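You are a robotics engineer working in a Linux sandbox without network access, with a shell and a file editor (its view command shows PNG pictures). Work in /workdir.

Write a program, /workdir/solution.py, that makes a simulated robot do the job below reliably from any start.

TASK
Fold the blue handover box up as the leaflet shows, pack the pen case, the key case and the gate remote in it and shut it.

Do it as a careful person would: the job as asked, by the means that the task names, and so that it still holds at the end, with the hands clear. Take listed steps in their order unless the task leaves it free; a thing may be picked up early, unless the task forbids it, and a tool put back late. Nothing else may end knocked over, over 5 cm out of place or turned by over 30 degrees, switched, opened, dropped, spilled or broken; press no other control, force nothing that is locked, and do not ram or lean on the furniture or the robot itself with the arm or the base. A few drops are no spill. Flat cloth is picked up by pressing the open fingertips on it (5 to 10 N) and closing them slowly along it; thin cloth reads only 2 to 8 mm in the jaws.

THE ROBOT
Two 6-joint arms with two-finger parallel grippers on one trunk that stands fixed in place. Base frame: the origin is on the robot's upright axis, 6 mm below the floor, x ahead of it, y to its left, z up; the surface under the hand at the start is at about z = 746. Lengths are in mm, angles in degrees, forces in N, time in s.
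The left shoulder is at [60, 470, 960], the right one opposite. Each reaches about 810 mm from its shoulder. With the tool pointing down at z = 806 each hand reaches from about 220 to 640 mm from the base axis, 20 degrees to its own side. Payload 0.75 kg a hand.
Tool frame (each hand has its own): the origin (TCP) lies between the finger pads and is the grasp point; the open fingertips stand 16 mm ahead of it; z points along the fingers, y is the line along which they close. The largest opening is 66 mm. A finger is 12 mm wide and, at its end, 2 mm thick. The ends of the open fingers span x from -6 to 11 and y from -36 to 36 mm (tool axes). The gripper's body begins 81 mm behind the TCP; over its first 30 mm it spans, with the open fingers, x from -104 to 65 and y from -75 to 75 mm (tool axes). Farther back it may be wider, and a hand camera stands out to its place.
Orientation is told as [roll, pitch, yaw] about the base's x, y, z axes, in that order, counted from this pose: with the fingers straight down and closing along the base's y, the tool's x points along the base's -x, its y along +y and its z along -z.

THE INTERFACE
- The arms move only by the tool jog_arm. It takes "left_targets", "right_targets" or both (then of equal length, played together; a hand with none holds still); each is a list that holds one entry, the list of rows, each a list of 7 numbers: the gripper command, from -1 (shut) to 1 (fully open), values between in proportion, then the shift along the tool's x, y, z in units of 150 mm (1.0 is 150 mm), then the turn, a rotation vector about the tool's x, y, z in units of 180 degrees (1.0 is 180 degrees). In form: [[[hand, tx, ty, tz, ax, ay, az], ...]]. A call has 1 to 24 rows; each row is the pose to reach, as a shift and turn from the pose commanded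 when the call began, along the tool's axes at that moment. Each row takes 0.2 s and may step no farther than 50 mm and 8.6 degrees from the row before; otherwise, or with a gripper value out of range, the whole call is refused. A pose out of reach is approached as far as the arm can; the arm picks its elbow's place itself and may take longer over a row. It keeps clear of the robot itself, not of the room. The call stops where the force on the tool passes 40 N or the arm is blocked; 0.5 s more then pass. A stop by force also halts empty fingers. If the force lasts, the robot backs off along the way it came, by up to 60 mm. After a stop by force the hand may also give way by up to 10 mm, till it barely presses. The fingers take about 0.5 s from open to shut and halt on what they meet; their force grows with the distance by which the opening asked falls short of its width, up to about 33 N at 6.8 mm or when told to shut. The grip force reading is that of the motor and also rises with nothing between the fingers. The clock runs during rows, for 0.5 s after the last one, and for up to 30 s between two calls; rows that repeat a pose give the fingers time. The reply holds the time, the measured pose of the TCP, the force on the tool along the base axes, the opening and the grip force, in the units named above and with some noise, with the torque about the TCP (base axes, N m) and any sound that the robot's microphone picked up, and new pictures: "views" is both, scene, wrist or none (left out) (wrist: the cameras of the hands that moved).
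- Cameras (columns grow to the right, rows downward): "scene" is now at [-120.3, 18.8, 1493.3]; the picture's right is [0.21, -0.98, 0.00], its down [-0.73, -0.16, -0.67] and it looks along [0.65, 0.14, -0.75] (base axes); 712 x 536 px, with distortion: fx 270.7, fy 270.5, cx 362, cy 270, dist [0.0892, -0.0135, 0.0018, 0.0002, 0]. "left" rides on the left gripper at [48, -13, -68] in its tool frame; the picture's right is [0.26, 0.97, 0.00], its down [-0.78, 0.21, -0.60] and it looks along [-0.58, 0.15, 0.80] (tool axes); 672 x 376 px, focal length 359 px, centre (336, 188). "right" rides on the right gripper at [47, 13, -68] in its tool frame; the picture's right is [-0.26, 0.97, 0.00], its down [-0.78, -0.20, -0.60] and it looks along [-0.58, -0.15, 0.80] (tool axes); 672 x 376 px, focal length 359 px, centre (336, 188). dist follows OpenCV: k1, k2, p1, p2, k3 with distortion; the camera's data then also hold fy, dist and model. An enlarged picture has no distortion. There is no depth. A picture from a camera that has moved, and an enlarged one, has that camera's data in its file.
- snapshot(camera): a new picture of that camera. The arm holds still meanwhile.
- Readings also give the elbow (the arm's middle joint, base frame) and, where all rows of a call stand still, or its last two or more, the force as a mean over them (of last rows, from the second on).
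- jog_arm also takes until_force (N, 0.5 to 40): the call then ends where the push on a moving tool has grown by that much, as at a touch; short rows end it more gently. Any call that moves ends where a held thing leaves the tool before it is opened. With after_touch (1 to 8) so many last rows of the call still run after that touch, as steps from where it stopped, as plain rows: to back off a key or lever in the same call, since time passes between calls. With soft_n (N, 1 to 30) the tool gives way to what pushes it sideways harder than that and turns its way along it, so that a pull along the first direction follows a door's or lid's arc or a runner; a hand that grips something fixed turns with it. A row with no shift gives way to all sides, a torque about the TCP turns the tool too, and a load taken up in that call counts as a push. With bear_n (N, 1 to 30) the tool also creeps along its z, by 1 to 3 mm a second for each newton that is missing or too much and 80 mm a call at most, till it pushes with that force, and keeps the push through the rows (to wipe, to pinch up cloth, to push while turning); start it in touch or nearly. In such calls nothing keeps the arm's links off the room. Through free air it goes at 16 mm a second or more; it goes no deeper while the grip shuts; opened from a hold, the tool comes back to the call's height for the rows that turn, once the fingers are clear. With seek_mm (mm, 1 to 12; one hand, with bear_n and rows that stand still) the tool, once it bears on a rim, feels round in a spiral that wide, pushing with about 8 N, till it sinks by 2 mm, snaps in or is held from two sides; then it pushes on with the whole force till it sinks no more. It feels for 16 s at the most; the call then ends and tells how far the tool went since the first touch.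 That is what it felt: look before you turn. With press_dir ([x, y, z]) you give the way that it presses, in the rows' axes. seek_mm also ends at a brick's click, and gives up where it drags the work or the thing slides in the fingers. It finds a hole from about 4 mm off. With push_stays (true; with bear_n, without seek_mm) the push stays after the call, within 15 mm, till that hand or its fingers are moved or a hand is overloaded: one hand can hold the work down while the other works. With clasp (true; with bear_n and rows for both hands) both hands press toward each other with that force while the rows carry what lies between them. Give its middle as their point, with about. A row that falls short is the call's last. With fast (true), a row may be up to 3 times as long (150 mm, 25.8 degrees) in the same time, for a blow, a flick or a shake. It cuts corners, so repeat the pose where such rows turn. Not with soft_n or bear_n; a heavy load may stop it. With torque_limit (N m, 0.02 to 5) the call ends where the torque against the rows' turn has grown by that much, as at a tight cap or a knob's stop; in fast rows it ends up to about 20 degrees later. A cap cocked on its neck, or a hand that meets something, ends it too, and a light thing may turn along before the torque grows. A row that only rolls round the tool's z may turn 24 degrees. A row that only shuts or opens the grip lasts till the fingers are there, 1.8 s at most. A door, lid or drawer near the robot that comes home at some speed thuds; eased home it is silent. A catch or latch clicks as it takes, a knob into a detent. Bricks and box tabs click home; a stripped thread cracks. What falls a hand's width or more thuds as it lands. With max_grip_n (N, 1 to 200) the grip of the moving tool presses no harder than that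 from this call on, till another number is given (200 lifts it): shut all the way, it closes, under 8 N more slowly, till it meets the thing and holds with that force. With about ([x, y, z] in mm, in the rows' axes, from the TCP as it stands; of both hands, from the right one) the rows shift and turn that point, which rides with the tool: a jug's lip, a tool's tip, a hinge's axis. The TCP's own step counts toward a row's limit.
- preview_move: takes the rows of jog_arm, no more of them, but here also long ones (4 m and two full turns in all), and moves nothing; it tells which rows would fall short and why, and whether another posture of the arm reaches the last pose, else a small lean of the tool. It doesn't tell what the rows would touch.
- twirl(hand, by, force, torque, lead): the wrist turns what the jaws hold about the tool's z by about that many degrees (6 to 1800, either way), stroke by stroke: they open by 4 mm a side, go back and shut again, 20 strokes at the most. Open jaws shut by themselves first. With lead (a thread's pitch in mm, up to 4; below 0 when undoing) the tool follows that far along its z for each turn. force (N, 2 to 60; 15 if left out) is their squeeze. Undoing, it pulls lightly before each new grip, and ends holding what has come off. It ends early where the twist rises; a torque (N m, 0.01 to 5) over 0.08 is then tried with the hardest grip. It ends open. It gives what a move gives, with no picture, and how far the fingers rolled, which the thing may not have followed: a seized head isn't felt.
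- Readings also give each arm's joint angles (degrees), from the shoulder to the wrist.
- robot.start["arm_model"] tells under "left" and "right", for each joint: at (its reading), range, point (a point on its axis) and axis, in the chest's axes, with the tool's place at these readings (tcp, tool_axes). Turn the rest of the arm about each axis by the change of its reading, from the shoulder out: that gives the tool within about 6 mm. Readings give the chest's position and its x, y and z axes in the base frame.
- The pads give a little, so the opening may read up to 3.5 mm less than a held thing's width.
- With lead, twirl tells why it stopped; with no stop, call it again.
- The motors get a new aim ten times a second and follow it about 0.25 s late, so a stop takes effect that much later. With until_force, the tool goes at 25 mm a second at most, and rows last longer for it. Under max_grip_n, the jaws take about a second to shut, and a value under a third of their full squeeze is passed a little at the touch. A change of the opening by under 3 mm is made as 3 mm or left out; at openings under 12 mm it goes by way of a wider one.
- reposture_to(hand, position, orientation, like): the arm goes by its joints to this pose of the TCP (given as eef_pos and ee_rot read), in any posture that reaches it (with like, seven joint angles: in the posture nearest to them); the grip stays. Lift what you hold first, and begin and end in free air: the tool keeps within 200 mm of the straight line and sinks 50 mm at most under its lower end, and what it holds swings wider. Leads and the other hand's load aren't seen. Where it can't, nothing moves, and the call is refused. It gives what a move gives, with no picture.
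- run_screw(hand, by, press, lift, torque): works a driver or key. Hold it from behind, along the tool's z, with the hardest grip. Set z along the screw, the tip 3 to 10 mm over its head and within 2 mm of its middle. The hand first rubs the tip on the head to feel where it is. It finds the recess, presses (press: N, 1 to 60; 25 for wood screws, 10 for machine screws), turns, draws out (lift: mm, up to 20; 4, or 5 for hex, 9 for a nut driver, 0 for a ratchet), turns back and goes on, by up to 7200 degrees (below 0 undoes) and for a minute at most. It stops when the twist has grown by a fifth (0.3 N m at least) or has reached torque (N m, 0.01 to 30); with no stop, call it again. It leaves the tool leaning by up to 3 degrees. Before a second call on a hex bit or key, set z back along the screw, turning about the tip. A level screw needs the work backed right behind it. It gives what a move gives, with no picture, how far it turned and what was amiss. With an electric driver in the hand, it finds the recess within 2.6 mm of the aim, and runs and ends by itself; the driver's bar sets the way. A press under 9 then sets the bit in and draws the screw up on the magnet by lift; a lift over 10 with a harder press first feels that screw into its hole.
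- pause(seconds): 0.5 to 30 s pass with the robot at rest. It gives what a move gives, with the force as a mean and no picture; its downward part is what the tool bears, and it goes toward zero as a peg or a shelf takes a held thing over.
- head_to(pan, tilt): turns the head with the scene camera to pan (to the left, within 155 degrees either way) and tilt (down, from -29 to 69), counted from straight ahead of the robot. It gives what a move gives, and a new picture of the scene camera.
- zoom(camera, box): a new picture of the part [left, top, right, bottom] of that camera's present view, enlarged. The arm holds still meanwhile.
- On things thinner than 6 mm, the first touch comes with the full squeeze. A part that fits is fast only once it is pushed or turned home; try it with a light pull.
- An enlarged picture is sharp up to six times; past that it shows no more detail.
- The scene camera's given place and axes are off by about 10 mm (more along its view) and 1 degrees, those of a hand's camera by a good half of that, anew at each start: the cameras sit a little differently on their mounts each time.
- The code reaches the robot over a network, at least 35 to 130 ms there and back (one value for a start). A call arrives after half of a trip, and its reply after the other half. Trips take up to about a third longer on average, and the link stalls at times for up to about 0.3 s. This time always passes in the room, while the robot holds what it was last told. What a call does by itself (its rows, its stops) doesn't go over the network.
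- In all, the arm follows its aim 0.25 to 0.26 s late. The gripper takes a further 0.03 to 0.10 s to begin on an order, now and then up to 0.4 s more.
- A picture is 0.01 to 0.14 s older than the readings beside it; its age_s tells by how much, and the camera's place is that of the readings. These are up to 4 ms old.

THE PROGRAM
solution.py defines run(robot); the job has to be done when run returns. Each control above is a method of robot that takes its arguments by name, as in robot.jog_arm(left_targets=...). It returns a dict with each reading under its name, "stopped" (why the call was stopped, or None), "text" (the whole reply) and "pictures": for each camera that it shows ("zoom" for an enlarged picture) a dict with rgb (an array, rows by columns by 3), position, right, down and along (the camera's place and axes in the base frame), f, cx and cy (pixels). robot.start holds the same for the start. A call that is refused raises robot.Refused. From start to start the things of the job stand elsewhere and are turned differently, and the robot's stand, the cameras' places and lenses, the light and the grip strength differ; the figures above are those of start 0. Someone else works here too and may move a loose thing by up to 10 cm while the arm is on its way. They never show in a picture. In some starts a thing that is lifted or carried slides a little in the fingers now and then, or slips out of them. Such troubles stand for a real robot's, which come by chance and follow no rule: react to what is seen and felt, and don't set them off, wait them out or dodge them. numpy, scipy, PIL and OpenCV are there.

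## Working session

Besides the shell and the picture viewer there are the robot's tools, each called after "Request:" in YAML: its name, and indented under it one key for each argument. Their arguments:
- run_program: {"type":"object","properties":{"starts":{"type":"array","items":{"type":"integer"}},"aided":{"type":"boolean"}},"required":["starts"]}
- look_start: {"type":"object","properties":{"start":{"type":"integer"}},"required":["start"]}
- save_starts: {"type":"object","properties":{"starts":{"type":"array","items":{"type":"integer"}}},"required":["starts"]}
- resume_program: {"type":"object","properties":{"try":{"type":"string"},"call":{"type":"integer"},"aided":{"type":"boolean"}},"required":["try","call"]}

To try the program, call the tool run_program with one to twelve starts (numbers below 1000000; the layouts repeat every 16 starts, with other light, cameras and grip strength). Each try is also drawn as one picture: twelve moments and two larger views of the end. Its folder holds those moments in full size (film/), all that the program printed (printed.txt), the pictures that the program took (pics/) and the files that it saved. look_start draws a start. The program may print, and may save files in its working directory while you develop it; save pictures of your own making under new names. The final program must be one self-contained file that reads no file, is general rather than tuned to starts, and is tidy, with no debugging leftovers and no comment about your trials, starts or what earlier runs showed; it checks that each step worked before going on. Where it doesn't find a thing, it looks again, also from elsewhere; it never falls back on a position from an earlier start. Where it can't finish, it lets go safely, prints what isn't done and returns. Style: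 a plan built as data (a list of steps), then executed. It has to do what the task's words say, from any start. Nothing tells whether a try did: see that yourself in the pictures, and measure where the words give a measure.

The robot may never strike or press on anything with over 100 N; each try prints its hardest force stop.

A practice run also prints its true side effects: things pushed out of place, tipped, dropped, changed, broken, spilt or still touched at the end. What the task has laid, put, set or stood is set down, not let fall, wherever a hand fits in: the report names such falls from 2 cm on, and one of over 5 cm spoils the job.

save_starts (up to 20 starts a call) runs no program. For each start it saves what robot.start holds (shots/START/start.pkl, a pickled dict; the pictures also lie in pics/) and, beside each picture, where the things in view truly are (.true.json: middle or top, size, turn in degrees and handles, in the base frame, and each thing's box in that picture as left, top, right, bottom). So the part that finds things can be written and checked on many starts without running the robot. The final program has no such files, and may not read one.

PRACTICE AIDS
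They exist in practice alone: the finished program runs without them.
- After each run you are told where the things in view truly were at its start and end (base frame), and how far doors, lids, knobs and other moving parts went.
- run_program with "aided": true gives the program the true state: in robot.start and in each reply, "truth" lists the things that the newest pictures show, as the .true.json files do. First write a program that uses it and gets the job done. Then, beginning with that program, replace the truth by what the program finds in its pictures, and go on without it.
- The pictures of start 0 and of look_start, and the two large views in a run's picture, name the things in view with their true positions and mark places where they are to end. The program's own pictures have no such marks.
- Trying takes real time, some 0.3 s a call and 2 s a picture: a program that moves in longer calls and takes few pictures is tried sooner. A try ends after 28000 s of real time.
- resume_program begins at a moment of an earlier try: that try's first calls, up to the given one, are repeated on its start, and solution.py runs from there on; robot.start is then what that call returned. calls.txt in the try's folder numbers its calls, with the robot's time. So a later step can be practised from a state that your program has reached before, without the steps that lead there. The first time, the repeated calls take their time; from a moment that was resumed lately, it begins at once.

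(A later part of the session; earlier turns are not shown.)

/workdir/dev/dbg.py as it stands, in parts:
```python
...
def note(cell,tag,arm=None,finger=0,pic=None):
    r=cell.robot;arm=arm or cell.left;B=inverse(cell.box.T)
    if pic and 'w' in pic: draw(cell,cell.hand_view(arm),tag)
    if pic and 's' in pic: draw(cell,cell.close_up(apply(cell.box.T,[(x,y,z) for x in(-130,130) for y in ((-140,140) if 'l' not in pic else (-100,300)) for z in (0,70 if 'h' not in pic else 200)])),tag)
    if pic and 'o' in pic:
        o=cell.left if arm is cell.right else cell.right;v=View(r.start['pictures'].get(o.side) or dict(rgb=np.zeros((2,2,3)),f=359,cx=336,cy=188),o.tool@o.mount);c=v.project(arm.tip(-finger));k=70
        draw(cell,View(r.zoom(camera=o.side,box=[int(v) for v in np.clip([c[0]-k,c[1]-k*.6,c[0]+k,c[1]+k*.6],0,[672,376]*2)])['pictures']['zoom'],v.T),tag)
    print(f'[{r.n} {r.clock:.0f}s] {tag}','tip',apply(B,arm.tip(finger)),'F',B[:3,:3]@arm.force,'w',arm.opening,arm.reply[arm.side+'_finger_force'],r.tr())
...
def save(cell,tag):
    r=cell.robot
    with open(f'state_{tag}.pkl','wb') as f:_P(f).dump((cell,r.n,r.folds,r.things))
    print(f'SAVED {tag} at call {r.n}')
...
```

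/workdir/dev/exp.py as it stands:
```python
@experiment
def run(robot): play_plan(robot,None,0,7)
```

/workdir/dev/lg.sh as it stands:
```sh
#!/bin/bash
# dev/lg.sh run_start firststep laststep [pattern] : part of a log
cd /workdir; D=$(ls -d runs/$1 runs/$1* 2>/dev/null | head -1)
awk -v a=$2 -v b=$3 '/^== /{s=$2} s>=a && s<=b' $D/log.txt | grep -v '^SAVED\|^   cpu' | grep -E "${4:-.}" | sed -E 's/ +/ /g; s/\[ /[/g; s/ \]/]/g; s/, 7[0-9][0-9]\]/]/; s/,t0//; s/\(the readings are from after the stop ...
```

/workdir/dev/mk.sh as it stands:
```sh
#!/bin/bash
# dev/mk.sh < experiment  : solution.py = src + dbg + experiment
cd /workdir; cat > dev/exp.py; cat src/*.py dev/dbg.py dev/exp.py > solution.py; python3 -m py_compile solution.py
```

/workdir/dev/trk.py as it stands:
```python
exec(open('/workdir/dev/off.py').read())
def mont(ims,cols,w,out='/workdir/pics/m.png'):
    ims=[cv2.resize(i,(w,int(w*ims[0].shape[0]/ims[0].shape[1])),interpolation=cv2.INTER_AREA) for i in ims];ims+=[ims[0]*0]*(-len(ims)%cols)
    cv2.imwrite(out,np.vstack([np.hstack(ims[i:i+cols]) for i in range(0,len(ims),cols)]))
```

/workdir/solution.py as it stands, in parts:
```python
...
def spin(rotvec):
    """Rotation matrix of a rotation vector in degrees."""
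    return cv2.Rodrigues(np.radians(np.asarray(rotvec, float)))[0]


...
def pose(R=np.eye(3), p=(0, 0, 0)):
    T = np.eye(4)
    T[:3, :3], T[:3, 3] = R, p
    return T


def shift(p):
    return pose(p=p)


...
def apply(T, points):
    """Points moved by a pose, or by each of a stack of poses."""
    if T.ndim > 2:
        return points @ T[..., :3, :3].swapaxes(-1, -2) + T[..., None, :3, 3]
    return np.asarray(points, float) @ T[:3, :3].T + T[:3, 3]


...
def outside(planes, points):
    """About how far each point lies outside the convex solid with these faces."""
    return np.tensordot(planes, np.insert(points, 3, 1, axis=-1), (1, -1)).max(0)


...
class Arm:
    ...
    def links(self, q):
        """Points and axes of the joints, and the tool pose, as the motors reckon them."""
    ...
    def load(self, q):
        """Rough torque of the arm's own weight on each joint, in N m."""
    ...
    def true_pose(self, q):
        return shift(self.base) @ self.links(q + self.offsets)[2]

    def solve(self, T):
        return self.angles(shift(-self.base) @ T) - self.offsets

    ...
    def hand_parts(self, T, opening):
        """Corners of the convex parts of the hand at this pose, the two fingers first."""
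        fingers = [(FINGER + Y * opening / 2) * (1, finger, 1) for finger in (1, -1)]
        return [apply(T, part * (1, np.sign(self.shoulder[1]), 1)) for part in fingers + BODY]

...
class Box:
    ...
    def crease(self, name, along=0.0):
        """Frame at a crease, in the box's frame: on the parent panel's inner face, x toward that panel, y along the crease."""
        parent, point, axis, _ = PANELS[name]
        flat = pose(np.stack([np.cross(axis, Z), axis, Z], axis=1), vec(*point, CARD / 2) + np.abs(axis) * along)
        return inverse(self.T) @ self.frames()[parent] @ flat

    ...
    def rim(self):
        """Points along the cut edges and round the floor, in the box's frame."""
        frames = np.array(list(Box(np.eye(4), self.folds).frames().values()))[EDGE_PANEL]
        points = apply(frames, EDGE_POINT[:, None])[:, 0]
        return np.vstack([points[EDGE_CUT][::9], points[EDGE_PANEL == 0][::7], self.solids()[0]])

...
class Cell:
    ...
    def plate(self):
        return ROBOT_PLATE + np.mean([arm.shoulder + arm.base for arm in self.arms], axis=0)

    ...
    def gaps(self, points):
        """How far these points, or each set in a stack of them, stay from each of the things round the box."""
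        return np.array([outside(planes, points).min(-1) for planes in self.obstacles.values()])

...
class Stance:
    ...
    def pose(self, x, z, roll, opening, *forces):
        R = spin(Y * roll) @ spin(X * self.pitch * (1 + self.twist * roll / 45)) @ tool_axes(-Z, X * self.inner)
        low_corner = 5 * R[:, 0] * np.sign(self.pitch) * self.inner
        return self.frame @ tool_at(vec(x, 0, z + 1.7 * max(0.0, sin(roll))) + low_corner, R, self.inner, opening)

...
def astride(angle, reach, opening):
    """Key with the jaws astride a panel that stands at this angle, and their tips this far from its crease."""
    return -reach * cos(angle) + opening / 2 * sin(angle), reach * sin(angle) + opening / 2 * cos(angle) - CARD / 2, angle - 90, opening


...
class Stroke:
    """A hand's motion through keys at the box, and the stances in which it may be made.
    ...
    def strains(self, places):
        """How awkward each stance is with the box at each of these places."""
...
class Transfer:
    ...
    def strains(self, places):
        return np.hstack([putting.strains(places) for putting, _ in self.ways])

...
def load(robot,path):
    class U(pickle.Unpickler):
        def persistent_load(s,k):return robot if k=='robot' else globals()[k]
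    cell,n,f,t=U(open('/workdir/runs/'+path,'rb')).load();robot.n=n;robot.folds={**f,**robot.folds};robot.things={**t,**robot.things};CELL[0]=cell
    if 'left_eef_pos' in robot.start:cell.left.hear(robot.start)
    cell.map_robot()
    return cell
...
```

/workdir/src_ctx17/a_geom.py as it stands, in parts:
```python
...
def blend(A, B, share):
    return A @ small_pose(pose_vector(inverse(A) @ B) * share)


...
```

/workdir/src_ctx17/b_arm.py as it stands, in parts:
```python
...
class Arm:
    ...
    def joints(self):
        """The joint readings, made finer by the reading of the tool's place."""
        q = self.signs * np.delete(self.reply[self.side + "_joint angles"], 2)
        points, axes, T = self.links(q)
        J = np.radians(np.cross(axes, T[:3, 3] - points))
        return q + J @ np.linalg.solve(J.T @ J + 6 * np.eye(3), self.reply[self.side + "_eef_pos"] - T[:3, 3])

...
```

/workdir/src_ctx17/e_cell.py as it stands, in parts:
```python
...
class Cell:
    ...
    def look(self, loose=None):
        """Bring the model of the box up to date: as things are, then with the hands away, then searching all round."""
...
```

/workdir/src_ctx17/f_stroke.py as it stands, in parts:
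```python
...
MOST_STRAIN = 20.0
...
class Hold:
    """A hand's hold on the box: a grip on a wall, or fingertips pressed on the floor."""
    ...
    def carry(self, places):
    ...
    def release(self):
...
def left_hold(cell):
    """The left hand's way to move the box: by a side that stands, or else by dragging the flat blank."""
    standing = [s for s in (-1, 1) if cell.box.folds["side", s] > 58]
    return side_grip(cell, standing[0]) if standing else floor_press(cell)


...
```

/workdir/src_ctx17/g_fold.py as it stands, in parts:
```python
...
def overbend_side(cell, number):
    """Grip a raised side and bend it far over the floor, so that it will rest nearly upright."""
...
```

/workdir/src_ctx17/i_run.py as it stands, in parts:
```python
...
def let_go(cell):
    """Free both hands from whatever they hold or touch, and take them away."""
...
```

Request:
run_program:
  starts: [111]
  aided: true

```text
start 111: the program ran to its end; ended at 498 s after 235 calls; force stops 0; side effects: none; picture: runs/109_start111/film.png
truly, at the start (base frame, mm): blue handover box middle [354.0, 232.0, 736.0], turned -18.0 degrees; pen case middle [461.0, -88.0, 750.0], turned -63.0 degrees; blue handover box inside top [355.0, 233.0, 738.0], turned -18.0 degrees; key case middle [335.0, -120.0, 750.0], turned -60.0 degrees; gate remote middle [412.0, -133.0, 749.0], turned -72.0 degrees; blue handover box right side middle [468.0, 195.0, 736.0], turned to 0.0 degrees (shut 90.0, open 0.0); blue handover box back wall middle [386.0, 331.0, 736.0], turned to -0.0 degrees (shut 90.0, open 0.0); blue handover box right back ear middle [500.0, 294.0, 736.0], turned to 0.0 degrees (shut 90.0, open 0.0); blue handover box front wall middle [322.0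, 132.0, 736.0], turned to -0.0 degrees (shut 90.0, open 0.0); blue handover box right front ear middle [436.0, 95.0, 736.0], turned to -0.0 degrees (shut 90.0, open 0.0); blue handover box left side middle [240.0, 268.0, 736.0], turned to 0.0 degrees (shut 90.0, open 0.0); blue handover box wall top middle [314.0, 104.0, 736.0], turned to -0.0 degrees (shut 90.0, open 0.0); blue handover box lid middle [417.0, 426.0, 736.0], turned to 0.0 degrees (shut 90.0, open 0.0); blue handover box left back ear middle [272.0, 367.0, 736.0], turned to 0.0 degrees (shut 90.0, open 0.0); blue handover box right lid wing middle [522.0, 396.0, 736.0], turned to 0.0 degrees (shut 90.0, open 0.0); blue handover box inner wall middle [305.0, 77.0, 736.0], turned to -0.0 degrees (shut 90.0, open 0.0)
truly, at the end (base frame, mm): blue handover box middle [414.0, 225.0, 737.0], turned 31.0 degrees; pen case middle [461.0, -88.0, 750.0], turned -63.0 degrees; blue handover box inside top [413.0, 227.0, 738.0], turned 31.0 degrees; key case middle [335.0, -120.0, 750.0], turned -60.0 degrees; gate remote middle [412.0, -133.0, 749.0], turned -72.0 degrees; blue handover box left side middle [332.0, 176.0, 762.0], turned to 85.9 degrees (shut 90.0, open 0.0); blue handover box left front ear middle [383.0, 84.0, 762.0], turned to -7.3 degrees (shut 90.0, open 0.0); blue handover box left back ear middle [275.0, 263.0, 762.0], turned to -7.6 degrees (shut 90.0, open 0.0); blue handover box front wall middle [469.0, 136.0, 737.0], turned to 0.0 degrees (shut 90.0, open 0.0); blue handover box back wall middle [360.0, 315.0, 737.0], turned to 0.0 degrees (shut 90.0, open 0.0); blue handover box wall top middle [484.0, 111.0, 737.0], turned to -0.0 degrees (shut 90.0, open 0.0); blue handover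 box right side middle [497.0, 275.0, 762.0], turned to 85.1 degrees (shut 90.0, open 0.0); blue handover box inner wall middle [498.0, 87.0, 737.0], turned to -0.0 degrees (shut 90.0, open 0.0); blue handover box left lid wing middle [214.0, 346.0, 737.0], turned to 0.2 degrees (shut 90.0, open 0.0); blue handover box right front ear middle [554.0, 187.0, 762.0], turned to -7.5 degrees (shut 90.0, open 0.0); blue handover box right back ear middle [446.0, 366.0, 762.0], turned to -7.8 degrees (shut 90.0, open 0.0)
truly, parts that move: blue handover box right side turns from 90 (shut) to 0 (open) degrees: 0 at the start, 0 to 144.6 on the way, 85.1 at the end; blue handover box back wall turns from 90 (shut) to 0 (open) degrees: -0 at the start, -0.4 to 0.2 on the way, 0 at the end; blue handover box right back ear turns from 90 (shut) to 0 (open) degrees: 0 at the start, -19.6 to 0 on the way, -7.8 at the end; blue handover box front wall turns from 90 (shut) to 0 (open) degrees: -0 at the start, -0 to 0.3 on the way, 0 at the end; blue handover box right front ear turns from 90 (shut) to 0 (open) degrees: -0 at the start, -19.3 to -0 on the way, -7.5 at the end; blue handover box left side turns from 90 (shut) to 0 (open) degrees: 0 at the start, 0 to 144.5 on the way, 85.9 at the end; blue handover box wall top turns from 90 (shut) to 0 (open) degrees: -0 at the start, -0 to -0 on the way, -0 at the end; blue handover box lid turns from 90 (shut) to 0 (open) degrees: 0 at the start, -0.1 to 0.2 on the way, -0 at the end
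```

```bash
cd /workdir && bash dev/lg.sh 109_start111 3 7 | head -80; ls runs/108_start111 runs/109_start111
```

```text
== 3 choose the side to begin with
[43] look 491/497 [349. 228.] -18 
== 4 raise the first side
[44] look 492/498 [349. 228.] -18 R=-0.1
 plan 4.4 [319. 183.] -18 [0.0, 3.8]
 stroke left 0 1 0 0.0
[53] look 346/351 [335. 203.] -19 
 stroke left -8 -1 0 5.1
[57] pressed -2.3 tip [89.9 5.5 2.3] F [0.4 0.3 18.] w 63.0 0.0 
[60] pinched -2.4 tip [92.4 5.2 2.2] F [7.9 -0.9 14.7] w 54.7 9.1 
[65] pinched -2.6 tip [90.5 4.8 2.3] F [4.9 -1.6 16.6] w 51.5 1.3 R=1.3
[67] held 14.9 tip [85. 4.6 2.7] F [5.4 0.6 15.8] w 48.2 3.3 R=17.2
 TXT 68 stopped in row 2 (left hand): the held thing left the tool
[71] look 438/443 [324. 203.] -17 R=4.4(4.5)
 plan 3.7 [324. 173.] -17 [0.0, 1.8]
 stroke left 0 1 0 0.0
[86] look 344/348 [323. 178.] -17 
 stroke left 0 -1 0 2.6
[90] pressed -2.6 tip [88.7 0.8 1.4] F [-9.3 2.7 19.8] w 62.3 0.0 R=4.5
[93] pinched -2.1 tip [89.6 0.6 1.5] F [3.6 -2. 18.4] w 55.8 9.5 
[95] held 24.2 tip [87.9 1.3 2.6] F [4.8 -0.8 15.] w 48.2 4.9 R=29.0
[98] look 412/415 [314. 180.] -17 R=11.0(11.1)
 stroke left 0 -1 0 2.0
[100] pressed 0.2 tip [87.6 -0.4 1.3] F [-1.3 0.5 20.9] w 63.7 0.1 R=11.1
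[102] pinched -0.2 tip [87.6 -0.5 1.4] F [5.9 -2.7 21.3] w 56.9 15.2 
[104] held 45.5 tip [87.3 -0.3 2.6] F [3.3 -0.6 21.6] w 47.2 9.6 R=56.8
[107] look 348/352 [307. 183.] -16 R=29.3(30.4)
 stroke left 0 -1 0 1.1
[109] pressed -0.2 tip [87. -0.4 1.3] F [-3.9 2.2 20.] w 55.4 1.0 R=30.4
[111] pinched 0.2 tip [89.4 -0.1 1.5] F [5.5 -3.2 19.7] w 44.6 7.6 R=34.0
[113] held 45.7 tip [86.7 0. 2.3] F [1.8 1. 23.2] w 37.1 0.1 R=86.5
[116] look 308/313 [303. 183.] -16 R=45.7(45.7)
 stroke left 0 -1 0 0.6
[118] pressed -0.0 tip [87. -0.4 1.5] F [-3.6 2. 20.3] w 51.8 0.5 R=45.7
[119] shut tip [90.5 0.5 1.6] F [7.6 -2.1 9.4] w 1.8 32.6 R=88.8
[121] over 32.0 tip [87.5 -0.1 2.6] F [-2.6 1.1 15.2] w 2.2 32.8 R=115.7
[125] look 302/309 [300. 184.] -16 R=66.1(66.2)
== 5 crease the first side well
[126] look 304/309 [300. 184.] -16 R=66.1(66.2)
 plan 0.2 [300. 184.] -6 [0.0, 0.0]
 stroke left 20.0 1 0 0.0
[134] clamp tip [95.5 -16.8 31.1] F [3.4 -0.7 -0.1] w 1.8 32.8 R=94.0
[139] look 217/275 [298. 182.] -5 R=87.8(66.3)
 stroke left 0 -1 0 0.0
[145] clamp tip [107.2 0.4 30.1] F [-3.1 2.3 1.7] w 1.8 33.3 R=66.2
[148] overbent 54.2 tip [63. 0.6 17.8] F [-0.1 -1.3 14.1] w 1.8 33.1 R=144.6 RF=-19.3 RB=-19.6
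[153] look 339/350 [296. 183.] -5 R=85.9(86.0)
== 6 raise the second side
[154] look FAILED 339/350 [296. 183.] -5 L=-3.0(0.4)
[156] look 349/360 [296. 183.] -5 L=-3.0
 plan 1.2 [386. 213.] 35 [0.0, 0.0]
 stroke left 20.0 1 0 0.0
[165] clamp tip [91.2 -15.1 24.8] F [5. -1.6 -1.] w 1.8 32.9 R=93.4
[170] look 420/426 [384. 214.] 34 L=0.7(0.4)
 stroke left 0 1 0 0.0
[175] pressed -2.2 tip [-90.5 0.9 1.3] F [0.9 0.2 20.5] w 62.6 1.4 R=85.9
[178] pinched -2.5 tip [-90.3 1. 1.3] F [0.7 -0.5 29.4] w 53.6 10.0 
[183] pinched -2.8 tip [-89.5 1.2 1.3] F [1.6 -1.8 26.9] w 53.6 9.0 L=1.1
[185] held 15.0 tip [-88.4 2.6 1.6] F [-4.9 1.9 20.1] w 52.2 9.4 L=19.8
[188] look 261/263 [391. 218.] 34 L=7.4(6.6)
 stroke left 0 1 0 0.0
[190] pressed 0.1 tip [-87.6 0. 1.6] F [1.2 -3.7 19.6] w 64.1 0.2 L=6.6
[192] pinched 0.3 tip [-88.8 0.3 1.1] F [1. -4.8 21.3] w 55.4 16.2 
[194] held 44.0 tip [-86.6 3.8 3.] F [-5.2 -1.6 21.1] w 47.2 4.8 L=47.2
[197] look 304/306 [398. 220.] 31 L=24.2(23.4)
 stroke left 0 1 0 0.0
[199] pressed 0.0 tip [-87.8 1. 1.5] F [0.7 -0.6 19.9] w 56.5 0.0 L=23.4
[201] pinched 0.3 tip [-88.8 1.3 1.2] F [-0.5 2.9 27.5] w 50.8 15.9 
[203] held 44.2 tip [-90. 3.8 2.9] F [-6.9 -2.7 21.8] w 42.5 9.6 L=69.2
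 TXT 204 stopped in row 4 (left hand): the held thing left the tool
[207] look 337/340 [405. 222.] 31 L=40.0(39.0)
 stroke left 0 1 0 0.0
[213] pressed 0.4 tip [-88.9 1. 1.5] F [0.5 0.6 22.8] w 54.4 0.4 L=39.0
[214] shut tip [-95.1 1.9 1.5] F [-3.5 2.8 17.4] w 2.2 25.9 L=88.9
[216] over 31.1 tip [-91.8 1.8 2.2] F [-4.5 2.1 14.1] w 2.5 27.2 L=115.2
[220] look 287/421 [410. 222.] 31 L=67.1(66.1)
== 7 crease the second side well
[221] look 289/424 [410. 222.] 31 L=67.1(66.1)
 stroke left 0 1 0 0.0
[226] clamp tip [-106.4 0.2 31.1] F [-0.4 -0.5 1.9] w 1.8 33.2 
runs/108_start111:

runs/109_start111:
calls.txt
film
film.png
log.txt
my
pics
printed.txt
servo.pkl
solution.py
state_0.pkl
state_1.pkl
state_2.pkl
state_3.pkl
state_4.pkl
state_5.pkl
state_6.pkl
state_7.pkl
```

```bash
cd /workdir && grep SAVED runs/109_start111/log.txt; cat dev/st.py; cat > /tmp/t.py <<'E'
import sys
src=open('/workdir/solution.py').read()
exec(src)
class R: 
    start={};folds={};things={}
cell=load(R(),'109_start111/state_4.pkl')
arm=cell.left;name=('side',1);rest=66
keys = [astride(rest, 70, 36), astride(rest, 34, 36)]
keys += [(*astride(angle, 34, 0), 0.18 * (angle - rest)) for angle in np.linspace(rest, 145, 7)]
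stroke = Stroke(cell, arm, [cell.box.crease(name)], keys)
print(arm.base,arm.offsets,cell.plate().min(0),cell.plate().max(0))
for x in (330,300,280,260,240,220):
  for yaw in (-16,-6,6):
    T=pose(spin(Z*yaw),(x,200,cell.box.T[2,3]))
    s=stroke.strains(T[None])[0];w=s.argmin();P=T@stroke.poses[w,-1]
    q=arm.solve(P);pts=arm.links(q)[0]
    print(x,yaw,s.round(1),'q',q,'wrist',pts[3],'gaps',cell.gaps(np.vstack(arm.hand_parts(P,0))),'boxroom',cell.gaps(apply(T,cell.box.rim())), 'back60',arm.solve(P@shift(-Z*60)))
E
python3 /tmp/t.py
```

```text
SAVED 0 at call 10
SAVED 1 at call 23
SAVED 2 at call 42
SAVED 3 at call 43
SAVED 4 at call 125
SAVED 5 at call 153
SAVED 6 at call 220
SAVED 7 at call 234
exec(open('/workdir/dev/trk.py').read())
class R0: start={};folds={};things={}
def st(p):
    class U(pickle.Unpickler):
        def persistent_load(s,k):return R0 if k=='robot' else globals()[k]
    return U(open('/workdir/runs/'+p,'rb')).load()
[ 3.4 -4.9  2.9] [-0.1  0.  -0.1  0.3  2.9  6.8] [ -17.6 -605.4  778.8] [184.4 594.6 853.8]
330 -16 [144.4   2.5] q [-56.3  34.5 132.5 131.6  42.7 -84.9] wrist [219.  231.7 881.3] gaps [ 15.2 112.4 498.8 179.4 219.1] boxroom [ 39.  113.2 401.3  37.6  30.3] back60 [-63.5  24.8 141.5 123.1  43.6 -82.7]
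330 -6 [109.7   0. ] q [-58.7  35.2 129.5 116.1  43.9 -79.8] wrist [216.2 212.7 881.3] gaps [ 15.2 138.4 492.4 165.2 214.5] boxroom [ 39.  113.2 406.2  32.2  56. ] back60 [-66.9  26.3 136.7 106.   45.4 -76.6]
330 6 [100.2   0. ] q [-60.7  36.5 125.   98.9  46.8 -74.1] wrist [217.2 189.6 881.2] gaps [ 15.2 147.8 482.5 150.7 211.3] boxroom [ 39.  113.2 408.5  33.5  95.2] back60 [-69.2  28.6 130.   88.4  49.5 -70.1]
300 -16 [106.8   4.7] q [-61.6  33.8 135.8 127.6  45.1 -86.5] wrist [189.  231.7 881.3] gaps [  9.2 112.4 498.8 189.6 245.8] boxroom [ 39.  113.2 401.3  49.8  57. ] back60 [-70.   24.2 143.9 117.5  45.7 -83.7]
300 -6 [100.3   0. ] q [-63.9  34.5 132.5 112.5  46.  -81.9] wrist [186.2 212.7 881.3] gaps [ 15.2 131.2 492.4 175.4 241.2] boxroom [ 39.  113.2 406.2  44.4  82.7] back60 [-72.9  25.6 138.9 101.1  47.4 -77.9]
300 6 [103.7   0. ] q [-65.6  35.6 128.   95.8  48.6 -76.6] wrist [187.3 189.6 881.3] gaps [ 15.2 130.  482.5 160.8 238.1] boxroom [ 39.  113.2 408.5  45.7 122. ] back60 [-74.6  27.9 132.   84.4  51.4 -71.9]
280 -16 [101.6  66.8] q [-65.4  33.4 137.6 124.5  46.5 -87.6] wrist [169.1 231.7 881.3] gaps [-10.8 112.4 498.8 196.3 263.7] boxroom [ 39.  113.2 401.3  58.   74.9] back60 [-74.6  23.9 145.1 113.3  47.  -84.3]
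280 -6 [100.    8.9] q [-67.6  34.1 134.2 109.7  47.2 -83.1] wrist [166.3 212.7 881.3] gaps [  5.6 122.2 492.4 182.1 259.1] boxroom [ 39.  113.2 406.2  52.5 100.6] back60 [-77.2  25.3 139.9  97.5  48.7 -78.6]
280 6 [109.6   0. ] q [-69.1  35.2 129.6  93.3  49.6 -78. ] wrist [167.3 189.5 881.3] gaps [ 15.2 127.6 482.5 167.6 256. ] boxroom [ 39.  113.2 408.5  53.8 139.8] back60 [-78.4  27.5 133.   81.4  52.6 -72.8]
260 -16 [100.5 119.9] q [-68.2  32.9 140.6 123.3  48.3  90. ] wrist [151.7 240.8 881.4] gaps [  9.3  76.2 534.8 212.1 281.6] boxroom [ 39.  113.2 401.3  66.1  92.7] back60 [-78.3  23.3 147.7 111.   48.3  93.7]
260 -6 [100.   86.7] q [-71.5  33.8 135.7 106.6  48.3 -84.2] wrist [146.3 212.6 881.3] gaps [-14.4 122.2 492.4 188.9 276.9] boxroom [ 39.  113.2 406.2  60.6 118.4] back60 [-81.5  25.1 140.7  93.6  49.8 -79.1]
260 6 [118.8  20.3] q [-72.7  34.8 131.   90.6  50.6 -79.2] wrist [147.3 189.5 881.3] gaps [  0.8 126.  482.5 174.4 273.8] boxroom [ 39.  113.2 408.5  61.9 157.7] back60 [-82.3  27.3 133.7  78.2  53.8 -73.7]
240 -16 [100.  119.9] q [-72.6  32.7 142.  119.5  49.3  89. ] wrist [131.7 240.7 881.4] gaps [-10.7  61.8 534.8 219.5 299.4] boxroom [ 39.  113.2 401.3  74.3 110.6] back60 [-83.5  23.1 148.4 106.   49.2  93.4]
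240 -6 [102.1 119.9] q [-74.8  33.2 138.6 104.9  49.5  93.1] wrist [127.3 222.  881.4] gaps [-19.2  71.7 535.3 213.9 294.8] boxroom [ 39.  113.2 406.2  68.8 136.3] back60 [-85.6  24.4 143.   90.8  50.8  98.8]
240 6 [131.5 117.2] q [-76.5  34.6 132.1  87.5  51.5 -80.3] wrist [127.4 189.5 881.3] gaps [-19.2 126.  482.5 181.1 291.6] boxroom [ 39.  113.2 408.5  70.1 175.5] back60 [-86.3  27.2 134.1  74.8  55.  -74.3]
220 -16 [100.  198.6] q [-77.3  32.6 143.  115.4  50.   88.2] wrist [111.8 240.7 881.4] gaps [-19.6  61.8 534.8 226.2 317.3] boxroom [ 39.  113.2 401.3  82.4 128.4] back60 [-88.8  23.1 148.6 100.8  50.   93.4]
220 -6 [108.2 119.9] q [-79.2  33.1 139.5 101.   50.3  92.3] wrist [107.4 222.  881.4] gaps [-19.6  71.7 535.3 222.1 312.6] boxroom [ 39.  113.2 406.2  76.9 154.1] back60 [-90.3  24.4 143.1  86.3  51.9  98.7]
220 6 [147.8 119.9] q [-80.4  34.4 132.9  84.2  52.3 -81.1] wrist [107.4 189.5 881.3] gaps [-19.6 126.  482.5 187.9 309.5] boxroom [ 39.  113.2 408.5  78.2 193.3] back60 [-90.3  27.1 134.2  71.3  56.2 -74.9]
```

```bash
cd /workdir && bash dev/mk.sh <<'E'
@experiment
def run(robot):
    global MOST_STRAIN, place_for
    cell=load(robot,'109_start111/state_4.pkl')
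    cell.look({('side',1):(45,99)})
    h=Hold(left_hold(cell));T=cell.box.T;G=pose(spin(Z*-8),(275,200,T[2,3]))
    h.carry([blend(T,G,s) for s in (0,.33,.66,1)]);h.release();cell.look({('side',1):(45,99)})
    save(cell,'near')
    keep=place_for;place_for=lambda *a,**k:0;MOST_STRAIN=300
    try: overbend_side(cell,0)
    except Trouble as t:
        print('While',t);note(cell,'trouble',None,0,'slh');print(cell.left.joints(),cell.left.links(cell.left.joints())[0][3])
        let_go(cell)
    note(cell,'end',None,0,'slh')
E
```

```text
(no output)
```

Request:
resume_program:
  try: "109_start111"
  call: 125
  aided: true

```text
start 111: the program ran to its end; ended at 296 s after 34 calls; force stops 0; side effects: keybox right side is still touched; picture: runs/110_start111/film.png
truly, at the start (base frame, mm): blue handover box middle [354.0, 232.0, 736.0], turned -18.0 degrees; pen case middle [461.0, -88.0, 750.0], turned -63.0 degrees; blue handover box inside top [355.0, 233.0, 738.0], turned -18.0 degrees; key case middle [335.0, -120.0, 750.0], turned -60.0 degrees; gate remote middle [412.0, -133.0, 749.0], turned -72.0 degrees; blue handover box right side middle [468.0, 195.0, 736.0], turned to 0.0 degrees (shut 90.0, open 0.0); blue handover box back wall middle [386.0, 331.0, 736.0], turned to -0.0 degrees (shut 90.0, open 0.0); blue handover box right back ear middle [500.0, 294.0, 736.0], turned to 0.0 degrees (shut 90.0, open 0.0); blue handover box front wall middle [322.0, 132.0, 736.0], turned to -0.0 degrees (shut 90.0, open 0.0); blue handover box right front ear middle [436.0, 95.0, 736.0], turned to -0.0 degrees (shut 90.0, open 0.0); blue handover box left side middle [240.0, 268.0, 736.0], turned to 0.0 degrees (shut 90.0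, open 0.0); blue handover box wall top middle [314.0, 104.0, 736.0], turned to -0.0 degrees (shut 90.0, open 0.0); blue handover box lid middle [417.0, 426.0, 736.0], turned to 0.0 degrees (shut 90.0, open 0.0); blue handover box left back ear middle [272.0, 367.0, 736.0], turned to 0.0 degrees (shut 90.0, open 0.0); blue handover box right lid wing middle [522.0, 396.0, 736.0], turned to 0.0 degrees (shut 90.0, open 0.0); blue handover box inner wall middle [305.0, 77.0, 736.0], turned to -0.0 degrees (shut 90.0, open 0.0)
truly, at the end (base frame, mm): blue handover box middle [232.0, 211.0, 737.0], turned -10.0 degrees; blue handover box right side middle [328.0, 193.0, 762.0], turned to 81.8 degrees (shut 90.0, open 0.0); blue handover box right front ear middle [309.0, 90.0, 762.0], turned to -1.2 degrees (shut 90.0, open 0.0); blue handover box right back ear middle [347.0, 295.0, 762.0], turned to -1.2 degrees (shut 90.0, open 0.0); blue handover box front wall middle [213.0, 108.0, 737.0], turned to 0.0 degrees (shut 90.0, open 0.0); blue handover box back wall middle [251.0, 314.0, 737.0], turned to -0.0 degrees (shut 90.0, open 0.0); blue handover box wall top middle [207.0, 79.0, 737.0], turned to -0.0 degrees (shut 90.0, open 0.0); blue handover box inner wall middle [202.0, 51.0, 737.0], turned to -0.0 degrees (shut 90.0, open 0.0); blue handover box right lid wing middle [376.0, 395.0, 737.0], turned to 0.0 degrees (shut 90.0, open 0.0); blue handover box lid middle [269.0, 412.0, 736.0], turned to 0.0 degrees (shut 90.0, open 0.0); blue handover box lid flap middle [286.0, 505.0, 737.0], turned to 0.0 degrees (shut 90.0, open 0.0); handover goods tray middle [403.0, -115.0, 740.0], turned -65.0 degrees; handover box leaflet middle [684.0, 362.0, 868.0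], turned -71.0 degrees
truly, parts that move: blue handover box right side turns from 90 (shut) to 0 (open) degrees: 0 at the start, 0 to 139 on the way, 81.8 at the end; blue handover box back wall turns from 90 (shut) to 0 (open) degrees: -0 at the start, -0.4 to 0.2 on the way, -0 at the end; blue handover box right back ear turns from 90 (shut) to 0 (open) degrees: 0 at the start, -5 to 0 on the way, -1.2 at the end; blue handover box front wall turns from 90 (shut) to 0 (open) degrees: -0 at the start, -0 to 0.2 on the way, 0 at the end; blue handover box right front ear turns from 90 (shut) to 0 (open) degrees: -0 at the start, -4.9 to -0 on the way, -1.2 at the end; blue handover box left side turns from 90 (shut) to 0 (open) degrees: 0 at the start, 0 to 0.3 on the way, 0.3 at the end; blue handover box wall top turns from 90 (shut) to 0 (open) degrees: -0 at the start, -0 to -0 on the way, -0 at the end; blue handover box lid turns from 90 (shut) to 0 (open) degrees: 0 at the start, -0.1 to 0.1 on the way, 0 at the end
```

```bash
cd /workdir && cut -c1-330 runs/110_start111/log.txt
```

```text
[126 0s] look  304/309 [300. 184.] -16 R=66.1(66.2)
  stroke left 20.0 -1 0 0.0
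[129 258s] clamp tip [ 92.6 -15.8  28.9] F [ 2.7 -1.6 -0.5] w 1.8 33.0 box[305, 186, 737],-16,t0 R=93.9
[134 266s] look  240/247 [273. 200.] -8 R=66.1(66.3)
SAVED near at call 134
[135 266s] look  242/248 [273. 200.] -8 R=66.1(66.3)
  stroke left 0 -1 0 42.9
[148 280s] clamp tip [106.9   0.4  29.9] F [ 1.   1.  -0.3] w 1.8 33.2 box[277, 204, 737],-8,t0 R=66.0
  TXT 150 left hand out of reach, approached as far as the arm can: row 9 (row 9: the arm would meet the robot's body; short by 5.0 mm and 4.0 degrees)
While the left arm was stopped
[151 287s] trouble tip [66.6 -0.2 20.9] F [ 0.3 -1.1 13.8] w 1.8 33.2 box[274, 203, 736],-7,t0 R=139.0 RF=-4.9 RB=-5.0
[-66.5  30.6 134.7 107.5  40.4 -78.2] [171.9 212.9 897.7]
  TXT 153 left hand out of reach, approached as far as the arm can: row 2 (row 2: the arm would meet the robot's body; short by 4.0 mm and 0.0 degrees)
While letting go: the left arm was stopped
  TXT 155 left hand out of reach, approached as far as the arm can: row 1 (row 1: the arm would meet the robot's body; short by 13.0 mm and 1.0 degrees)
While letting go: the left arm was stopped
  TXT 157 left hand out of reach, approached as far as the arm can: row 1 (row 1: the arm would meet the robot's body; short by 12.0 mm and 1.0 degrees)
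While letting go: the left arm was stopped
[158 293s] end tip [51.4 -2.9 29.3] F [ 1.2 -2.7 -3.4] w 38.2 0.1 box[232, 211, 737],-10,t0 R=81.9 RF=-1.2 RB=-1.2
```

View /workdir/runs/110_start111/film.png

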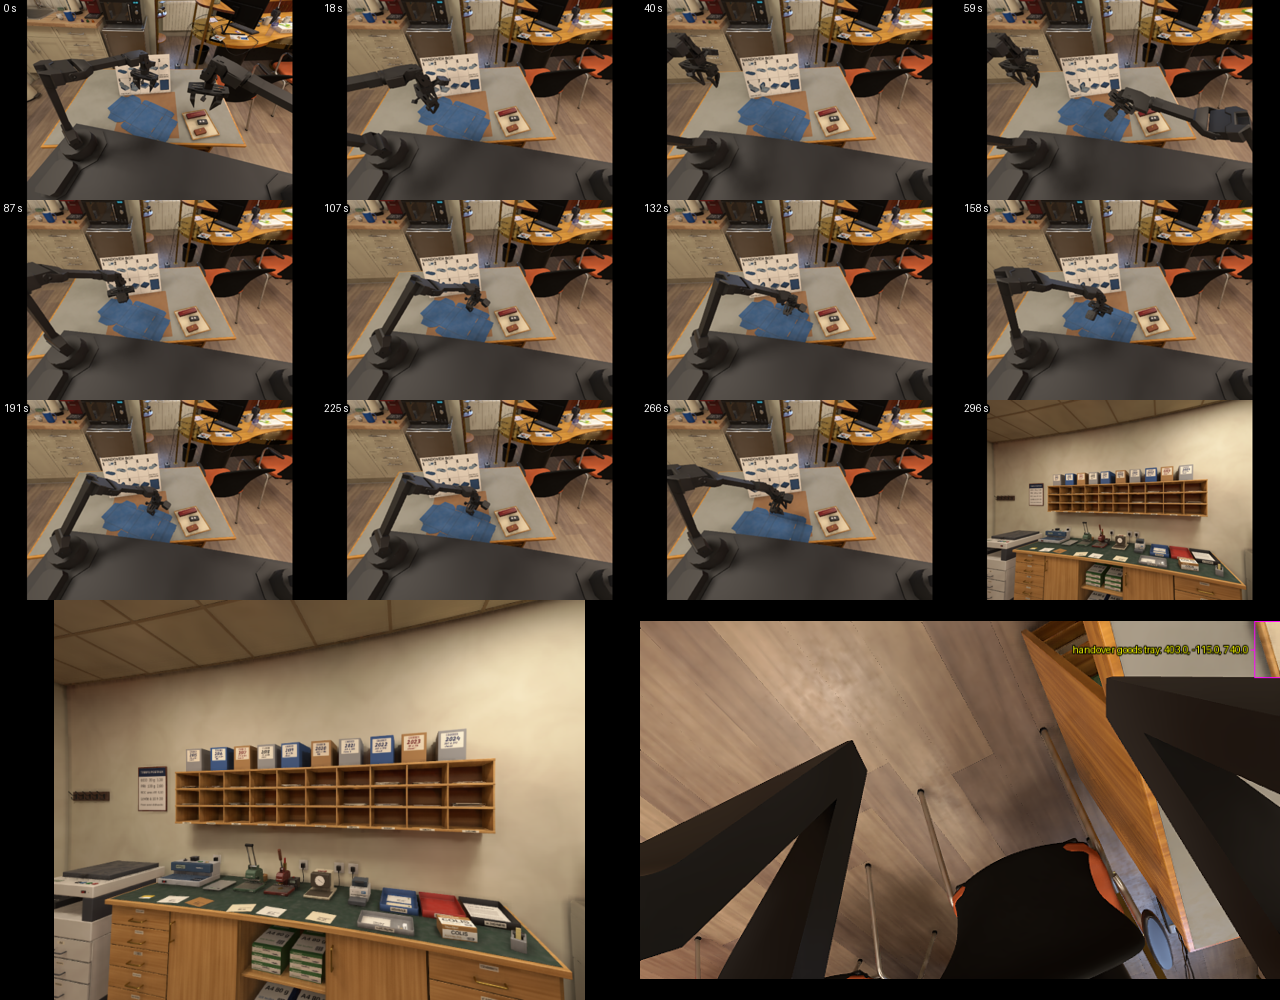

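```bash
cd /workdir && cat > /tmp/t.py <<'E'
src=open('/workdir/solution.py').read()
exec(src)
class R: 
    start={};folds={};things={}
cell=load(R(),'110_start111/state_near.pkl')
arm=cell.left
S=[]
f=open('runs/110_start111/servo.pkl','rb')
while 1:
    try:S.append(pickle.load(f))
    except EOFError:break
P=cell.obstacles['plate']
def dense(part):
    return np.vstack([np.linspace(a,b,15) for a,b in itertools.combinations(part,2)])
for s in S[-9:]:
  for k in ('q','cmd'):
    T=arm.true_pose(s[k]);parts=arm.hand_parts(T,0)
    Tn=arm.links(s[k])[2];pn=arm.hand_parts(shift(arm.base)@Tn,0)
    print(s['n'],k,s[k],[round(outside(P,p).min(),1) for p in parts],[round(outside(P,dense(p)).min(),1) for p in parts],[round(outside(P,dense(p)).min(),1) for p in pn])
print(arm.hand)
T=arm.true_pose(S[-7]['q']);print(arm.hand_parts(T,0)[4], arm.hand_parts(T,0)[3])
E
python3 /tmp/t.py | sed 's/np.float64//g'
```

```text
148 q [-36.4  44.2  80.5 -11.7  74.3  59.2] [(193.4), (190.6), (157.9), (194.4), (204.8), (207.5)] [(193.4), (190.6), (157.9), (194.4), (204.8), (207.5)] [(201.0), (198.1), (163.3), (202.2), (220.7), (206.8)]
148 cmd [-36.3  42.4  79.9 -11.9  74.5  59.3] [(200.9), (197.1), (162.3), (198.8), (209.3), (212.6)] [(200.9), (197.1), (162.3), (198.8), (209.3), (212.6)] [(208.7), (204.8), (167.9), (206.8), (225.4), (212.0)]
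149 q [-56.8  23.  128.4  72.8  21.  -33.9] [(121.1), (91.7), (35.9), (68.6), (46.9), (89.4)] [(121.1), (91.7), (35.9), (38.1), (46.9), (89.4)] [(119.8), (89.6), (33.2), (40.1), (54.1), (82.3)]
149 cmd [-56.8  23.1 128.7  72.6  20.9 -33.9] [(119.9), (90.4), (34.5), (67.3), (46.1), (88.0)] [(119.9), (90.4), (34.5), (37.1), (46.1), (88.0)] [(118.6), (88.3), (31.9), (38.9), (53.4), (80.8)]
150 q [-66.5  30.6 134.7 107.5  40.4 -78.2] [(89.7), (67.4), (14.9), (36.2), (3.8), (60.4)] [(89.7), (67.4), (14.9), (-9.1), (3.8), (60.4)] [(87.6), (63.7), (9.6), (-8.2), (9.0), (52.4)]
150 cmd [-68.7  34.3 135.9 110.5  46.  -85.1] [(80.4), (59.8), (16.9), (14.2), (-6.5), (51.6)] [(80.4), (59.8), (14.9), (-21.9), (-6.5), (51.6)] [(78.6), (56.3), (10.2), (-24.4), (-1.2), (44.0)]
152 q [-66.5  31.  134.8 107.5  40.3 -78.8] [(88.9), (66.5), (13.8), (34.4), (3.7), (59.1)] [(88.9), (66.5), (13.8), (-10.7), (3.7), (59.1)] [(86.8), (62.8), (8.6), (-9.0), (9.0), (51.2)]
152 cmd [-66.5  29.7 134.6 107.5  40.5 -78.2] [(90.9), (68.9), (16.5), (39.6), (4.8), (61.7)] [(90.9), (68.9), (16.5), (-3.9), (4.8), (61.7)] [(88.8), (65.1), (11.2), (-5.1), (10.0), (53.9)]
153 q [-69.1  28.4 136.4 104.5  40.6 -77.8] [(75.1), (52.7), (0.0), (28.0), (2.8), (45.6)] [(75.1), (52.7), (0.0), (-9.5), (-2.7), (45.6)] [(73.0), (49.0), (-5.1), (-11.8), (2.1), (37.7)]
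153 cmd [-75.3  19.2 140.2  94.2  42.2 -71.1] [(44.5), (22.5), (-28.8), (-2.3), (11.3), (15.5)] [(44.5), (22.5), (-28.9), (-2.3), (11.3), (15.5)] [(42.5), (18.9), (-32.4), (-7.7), (11.4), (8.0)]
154 q [-69.2  28.3 136.4 104.1  40.6 -77.5] [(74.8), (52.4), (-0.3), (27.7), (2.8), (45.2)] [(74.8), (52.4), (-0.3), (-9.8), (-2.9), (45.2)] [(72.8), (48.7), (-5.4), (-11.6), (2.1), (37.3)]
154 cmd [-69.1  27.5 136.3 104.5  40.7 -77.8] [(76.1), (53.9), (1.4), (29.2), (7.8), (46.8)] [(76.1), (53.9), (1.4), (-8.2), (1.4), (46.8)] [(74.1), (50.2), (-3.8), (-7.9), (5.0), (39.0)]
155 q [-69.2  28.3 136.4 104.1  40.6 -77.5] [(74.8), (52.4), (-0.3), (27.7), (2.8), (45.2)] [(74.8), (52.4), (-0.3), (-9.8), (-2.9), (45.2)] [(72.8), (48.7), (-5.4), (-11.6), (2.1), (37.3)]
155 cmd [-78.2  16.9 141.3  90.3  42.8 -69.8] [(30.0), (7.8), (-23.6), (-1.8), (19.7), (9.3)] [(30.0), (7.8), (-31.1), (-1.8), (19.7), (6.1)] [(28.0), (4.2), (-35.3), (-8.3), (19.9), (-2.3)]
156 q [-69.2  28.3 136.5 104.9  40.6 -78.2] [(74.5), (52.1), (-0.5), (27.4), (3.2), (45.3)] [(74.5), (52.1), (-0.5), (-10.2), (-2.1), (45.3)] [(72.4), (48.4), (-5.7), (-11.6), (1.9), (37.4)]
156 cmd [-69.2  27.5 136.3 104.1  40.7 -77.5] [(75.9), (53.7), (1.1), (28.9), (7.8), (46.4)] [(75.9), (53.7), (1.1), (-8.2), (1.2), (46.4)] [(73.8), (49.9), (-4.1), (-8.2), (5.0), (38.6)]
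157 q [-69.2  28.3 136.5 104.9  40.6 -78.2] [(74.5), (52.1), (-0.5), (27.4), (3.2), (45.3)] [(74.5), (52.1), (-0.5), (-10.2), (-2.1), (45.3)] [(72.4), (48.4), (-5.7), (-11.6), (1.9), (37.4)]
157 cmd [-78.3  16.9 141.2  89.8  42.9 -69.4] [(29.7), (7.5), (-23.9), (-1.6), (19.7), (9.5)] [(29.7), (7.5), (-31.4), (-1.6), (19.7), (6.3)] [(27.7), (3.9), (-35.1), (-8.1), (19.9), (-2.5)]
199.72047967096415
[[222.1  94.1 818.8]
 [251.7  90.3 853.8]
 [231.7 169.4 818.6]
 [261.4 165.7 853.6]
 [188.1  98.5 848. ]
 [217.8  94.8 883. ]
 [197.8 173.9 847.9]
 [227.5 170.2 882.8]] [[227.  159.9 799.2]
 [278.6 153.5 860.1]
 [237.2 239.3 799. ]
 [288.8 232.8 859.9]
 [121.5 173.7 890.2]
 [173.1 167.2 951. ]
 [131.7 253.  890. ]
 [183.2 246.6 950.8]]
```

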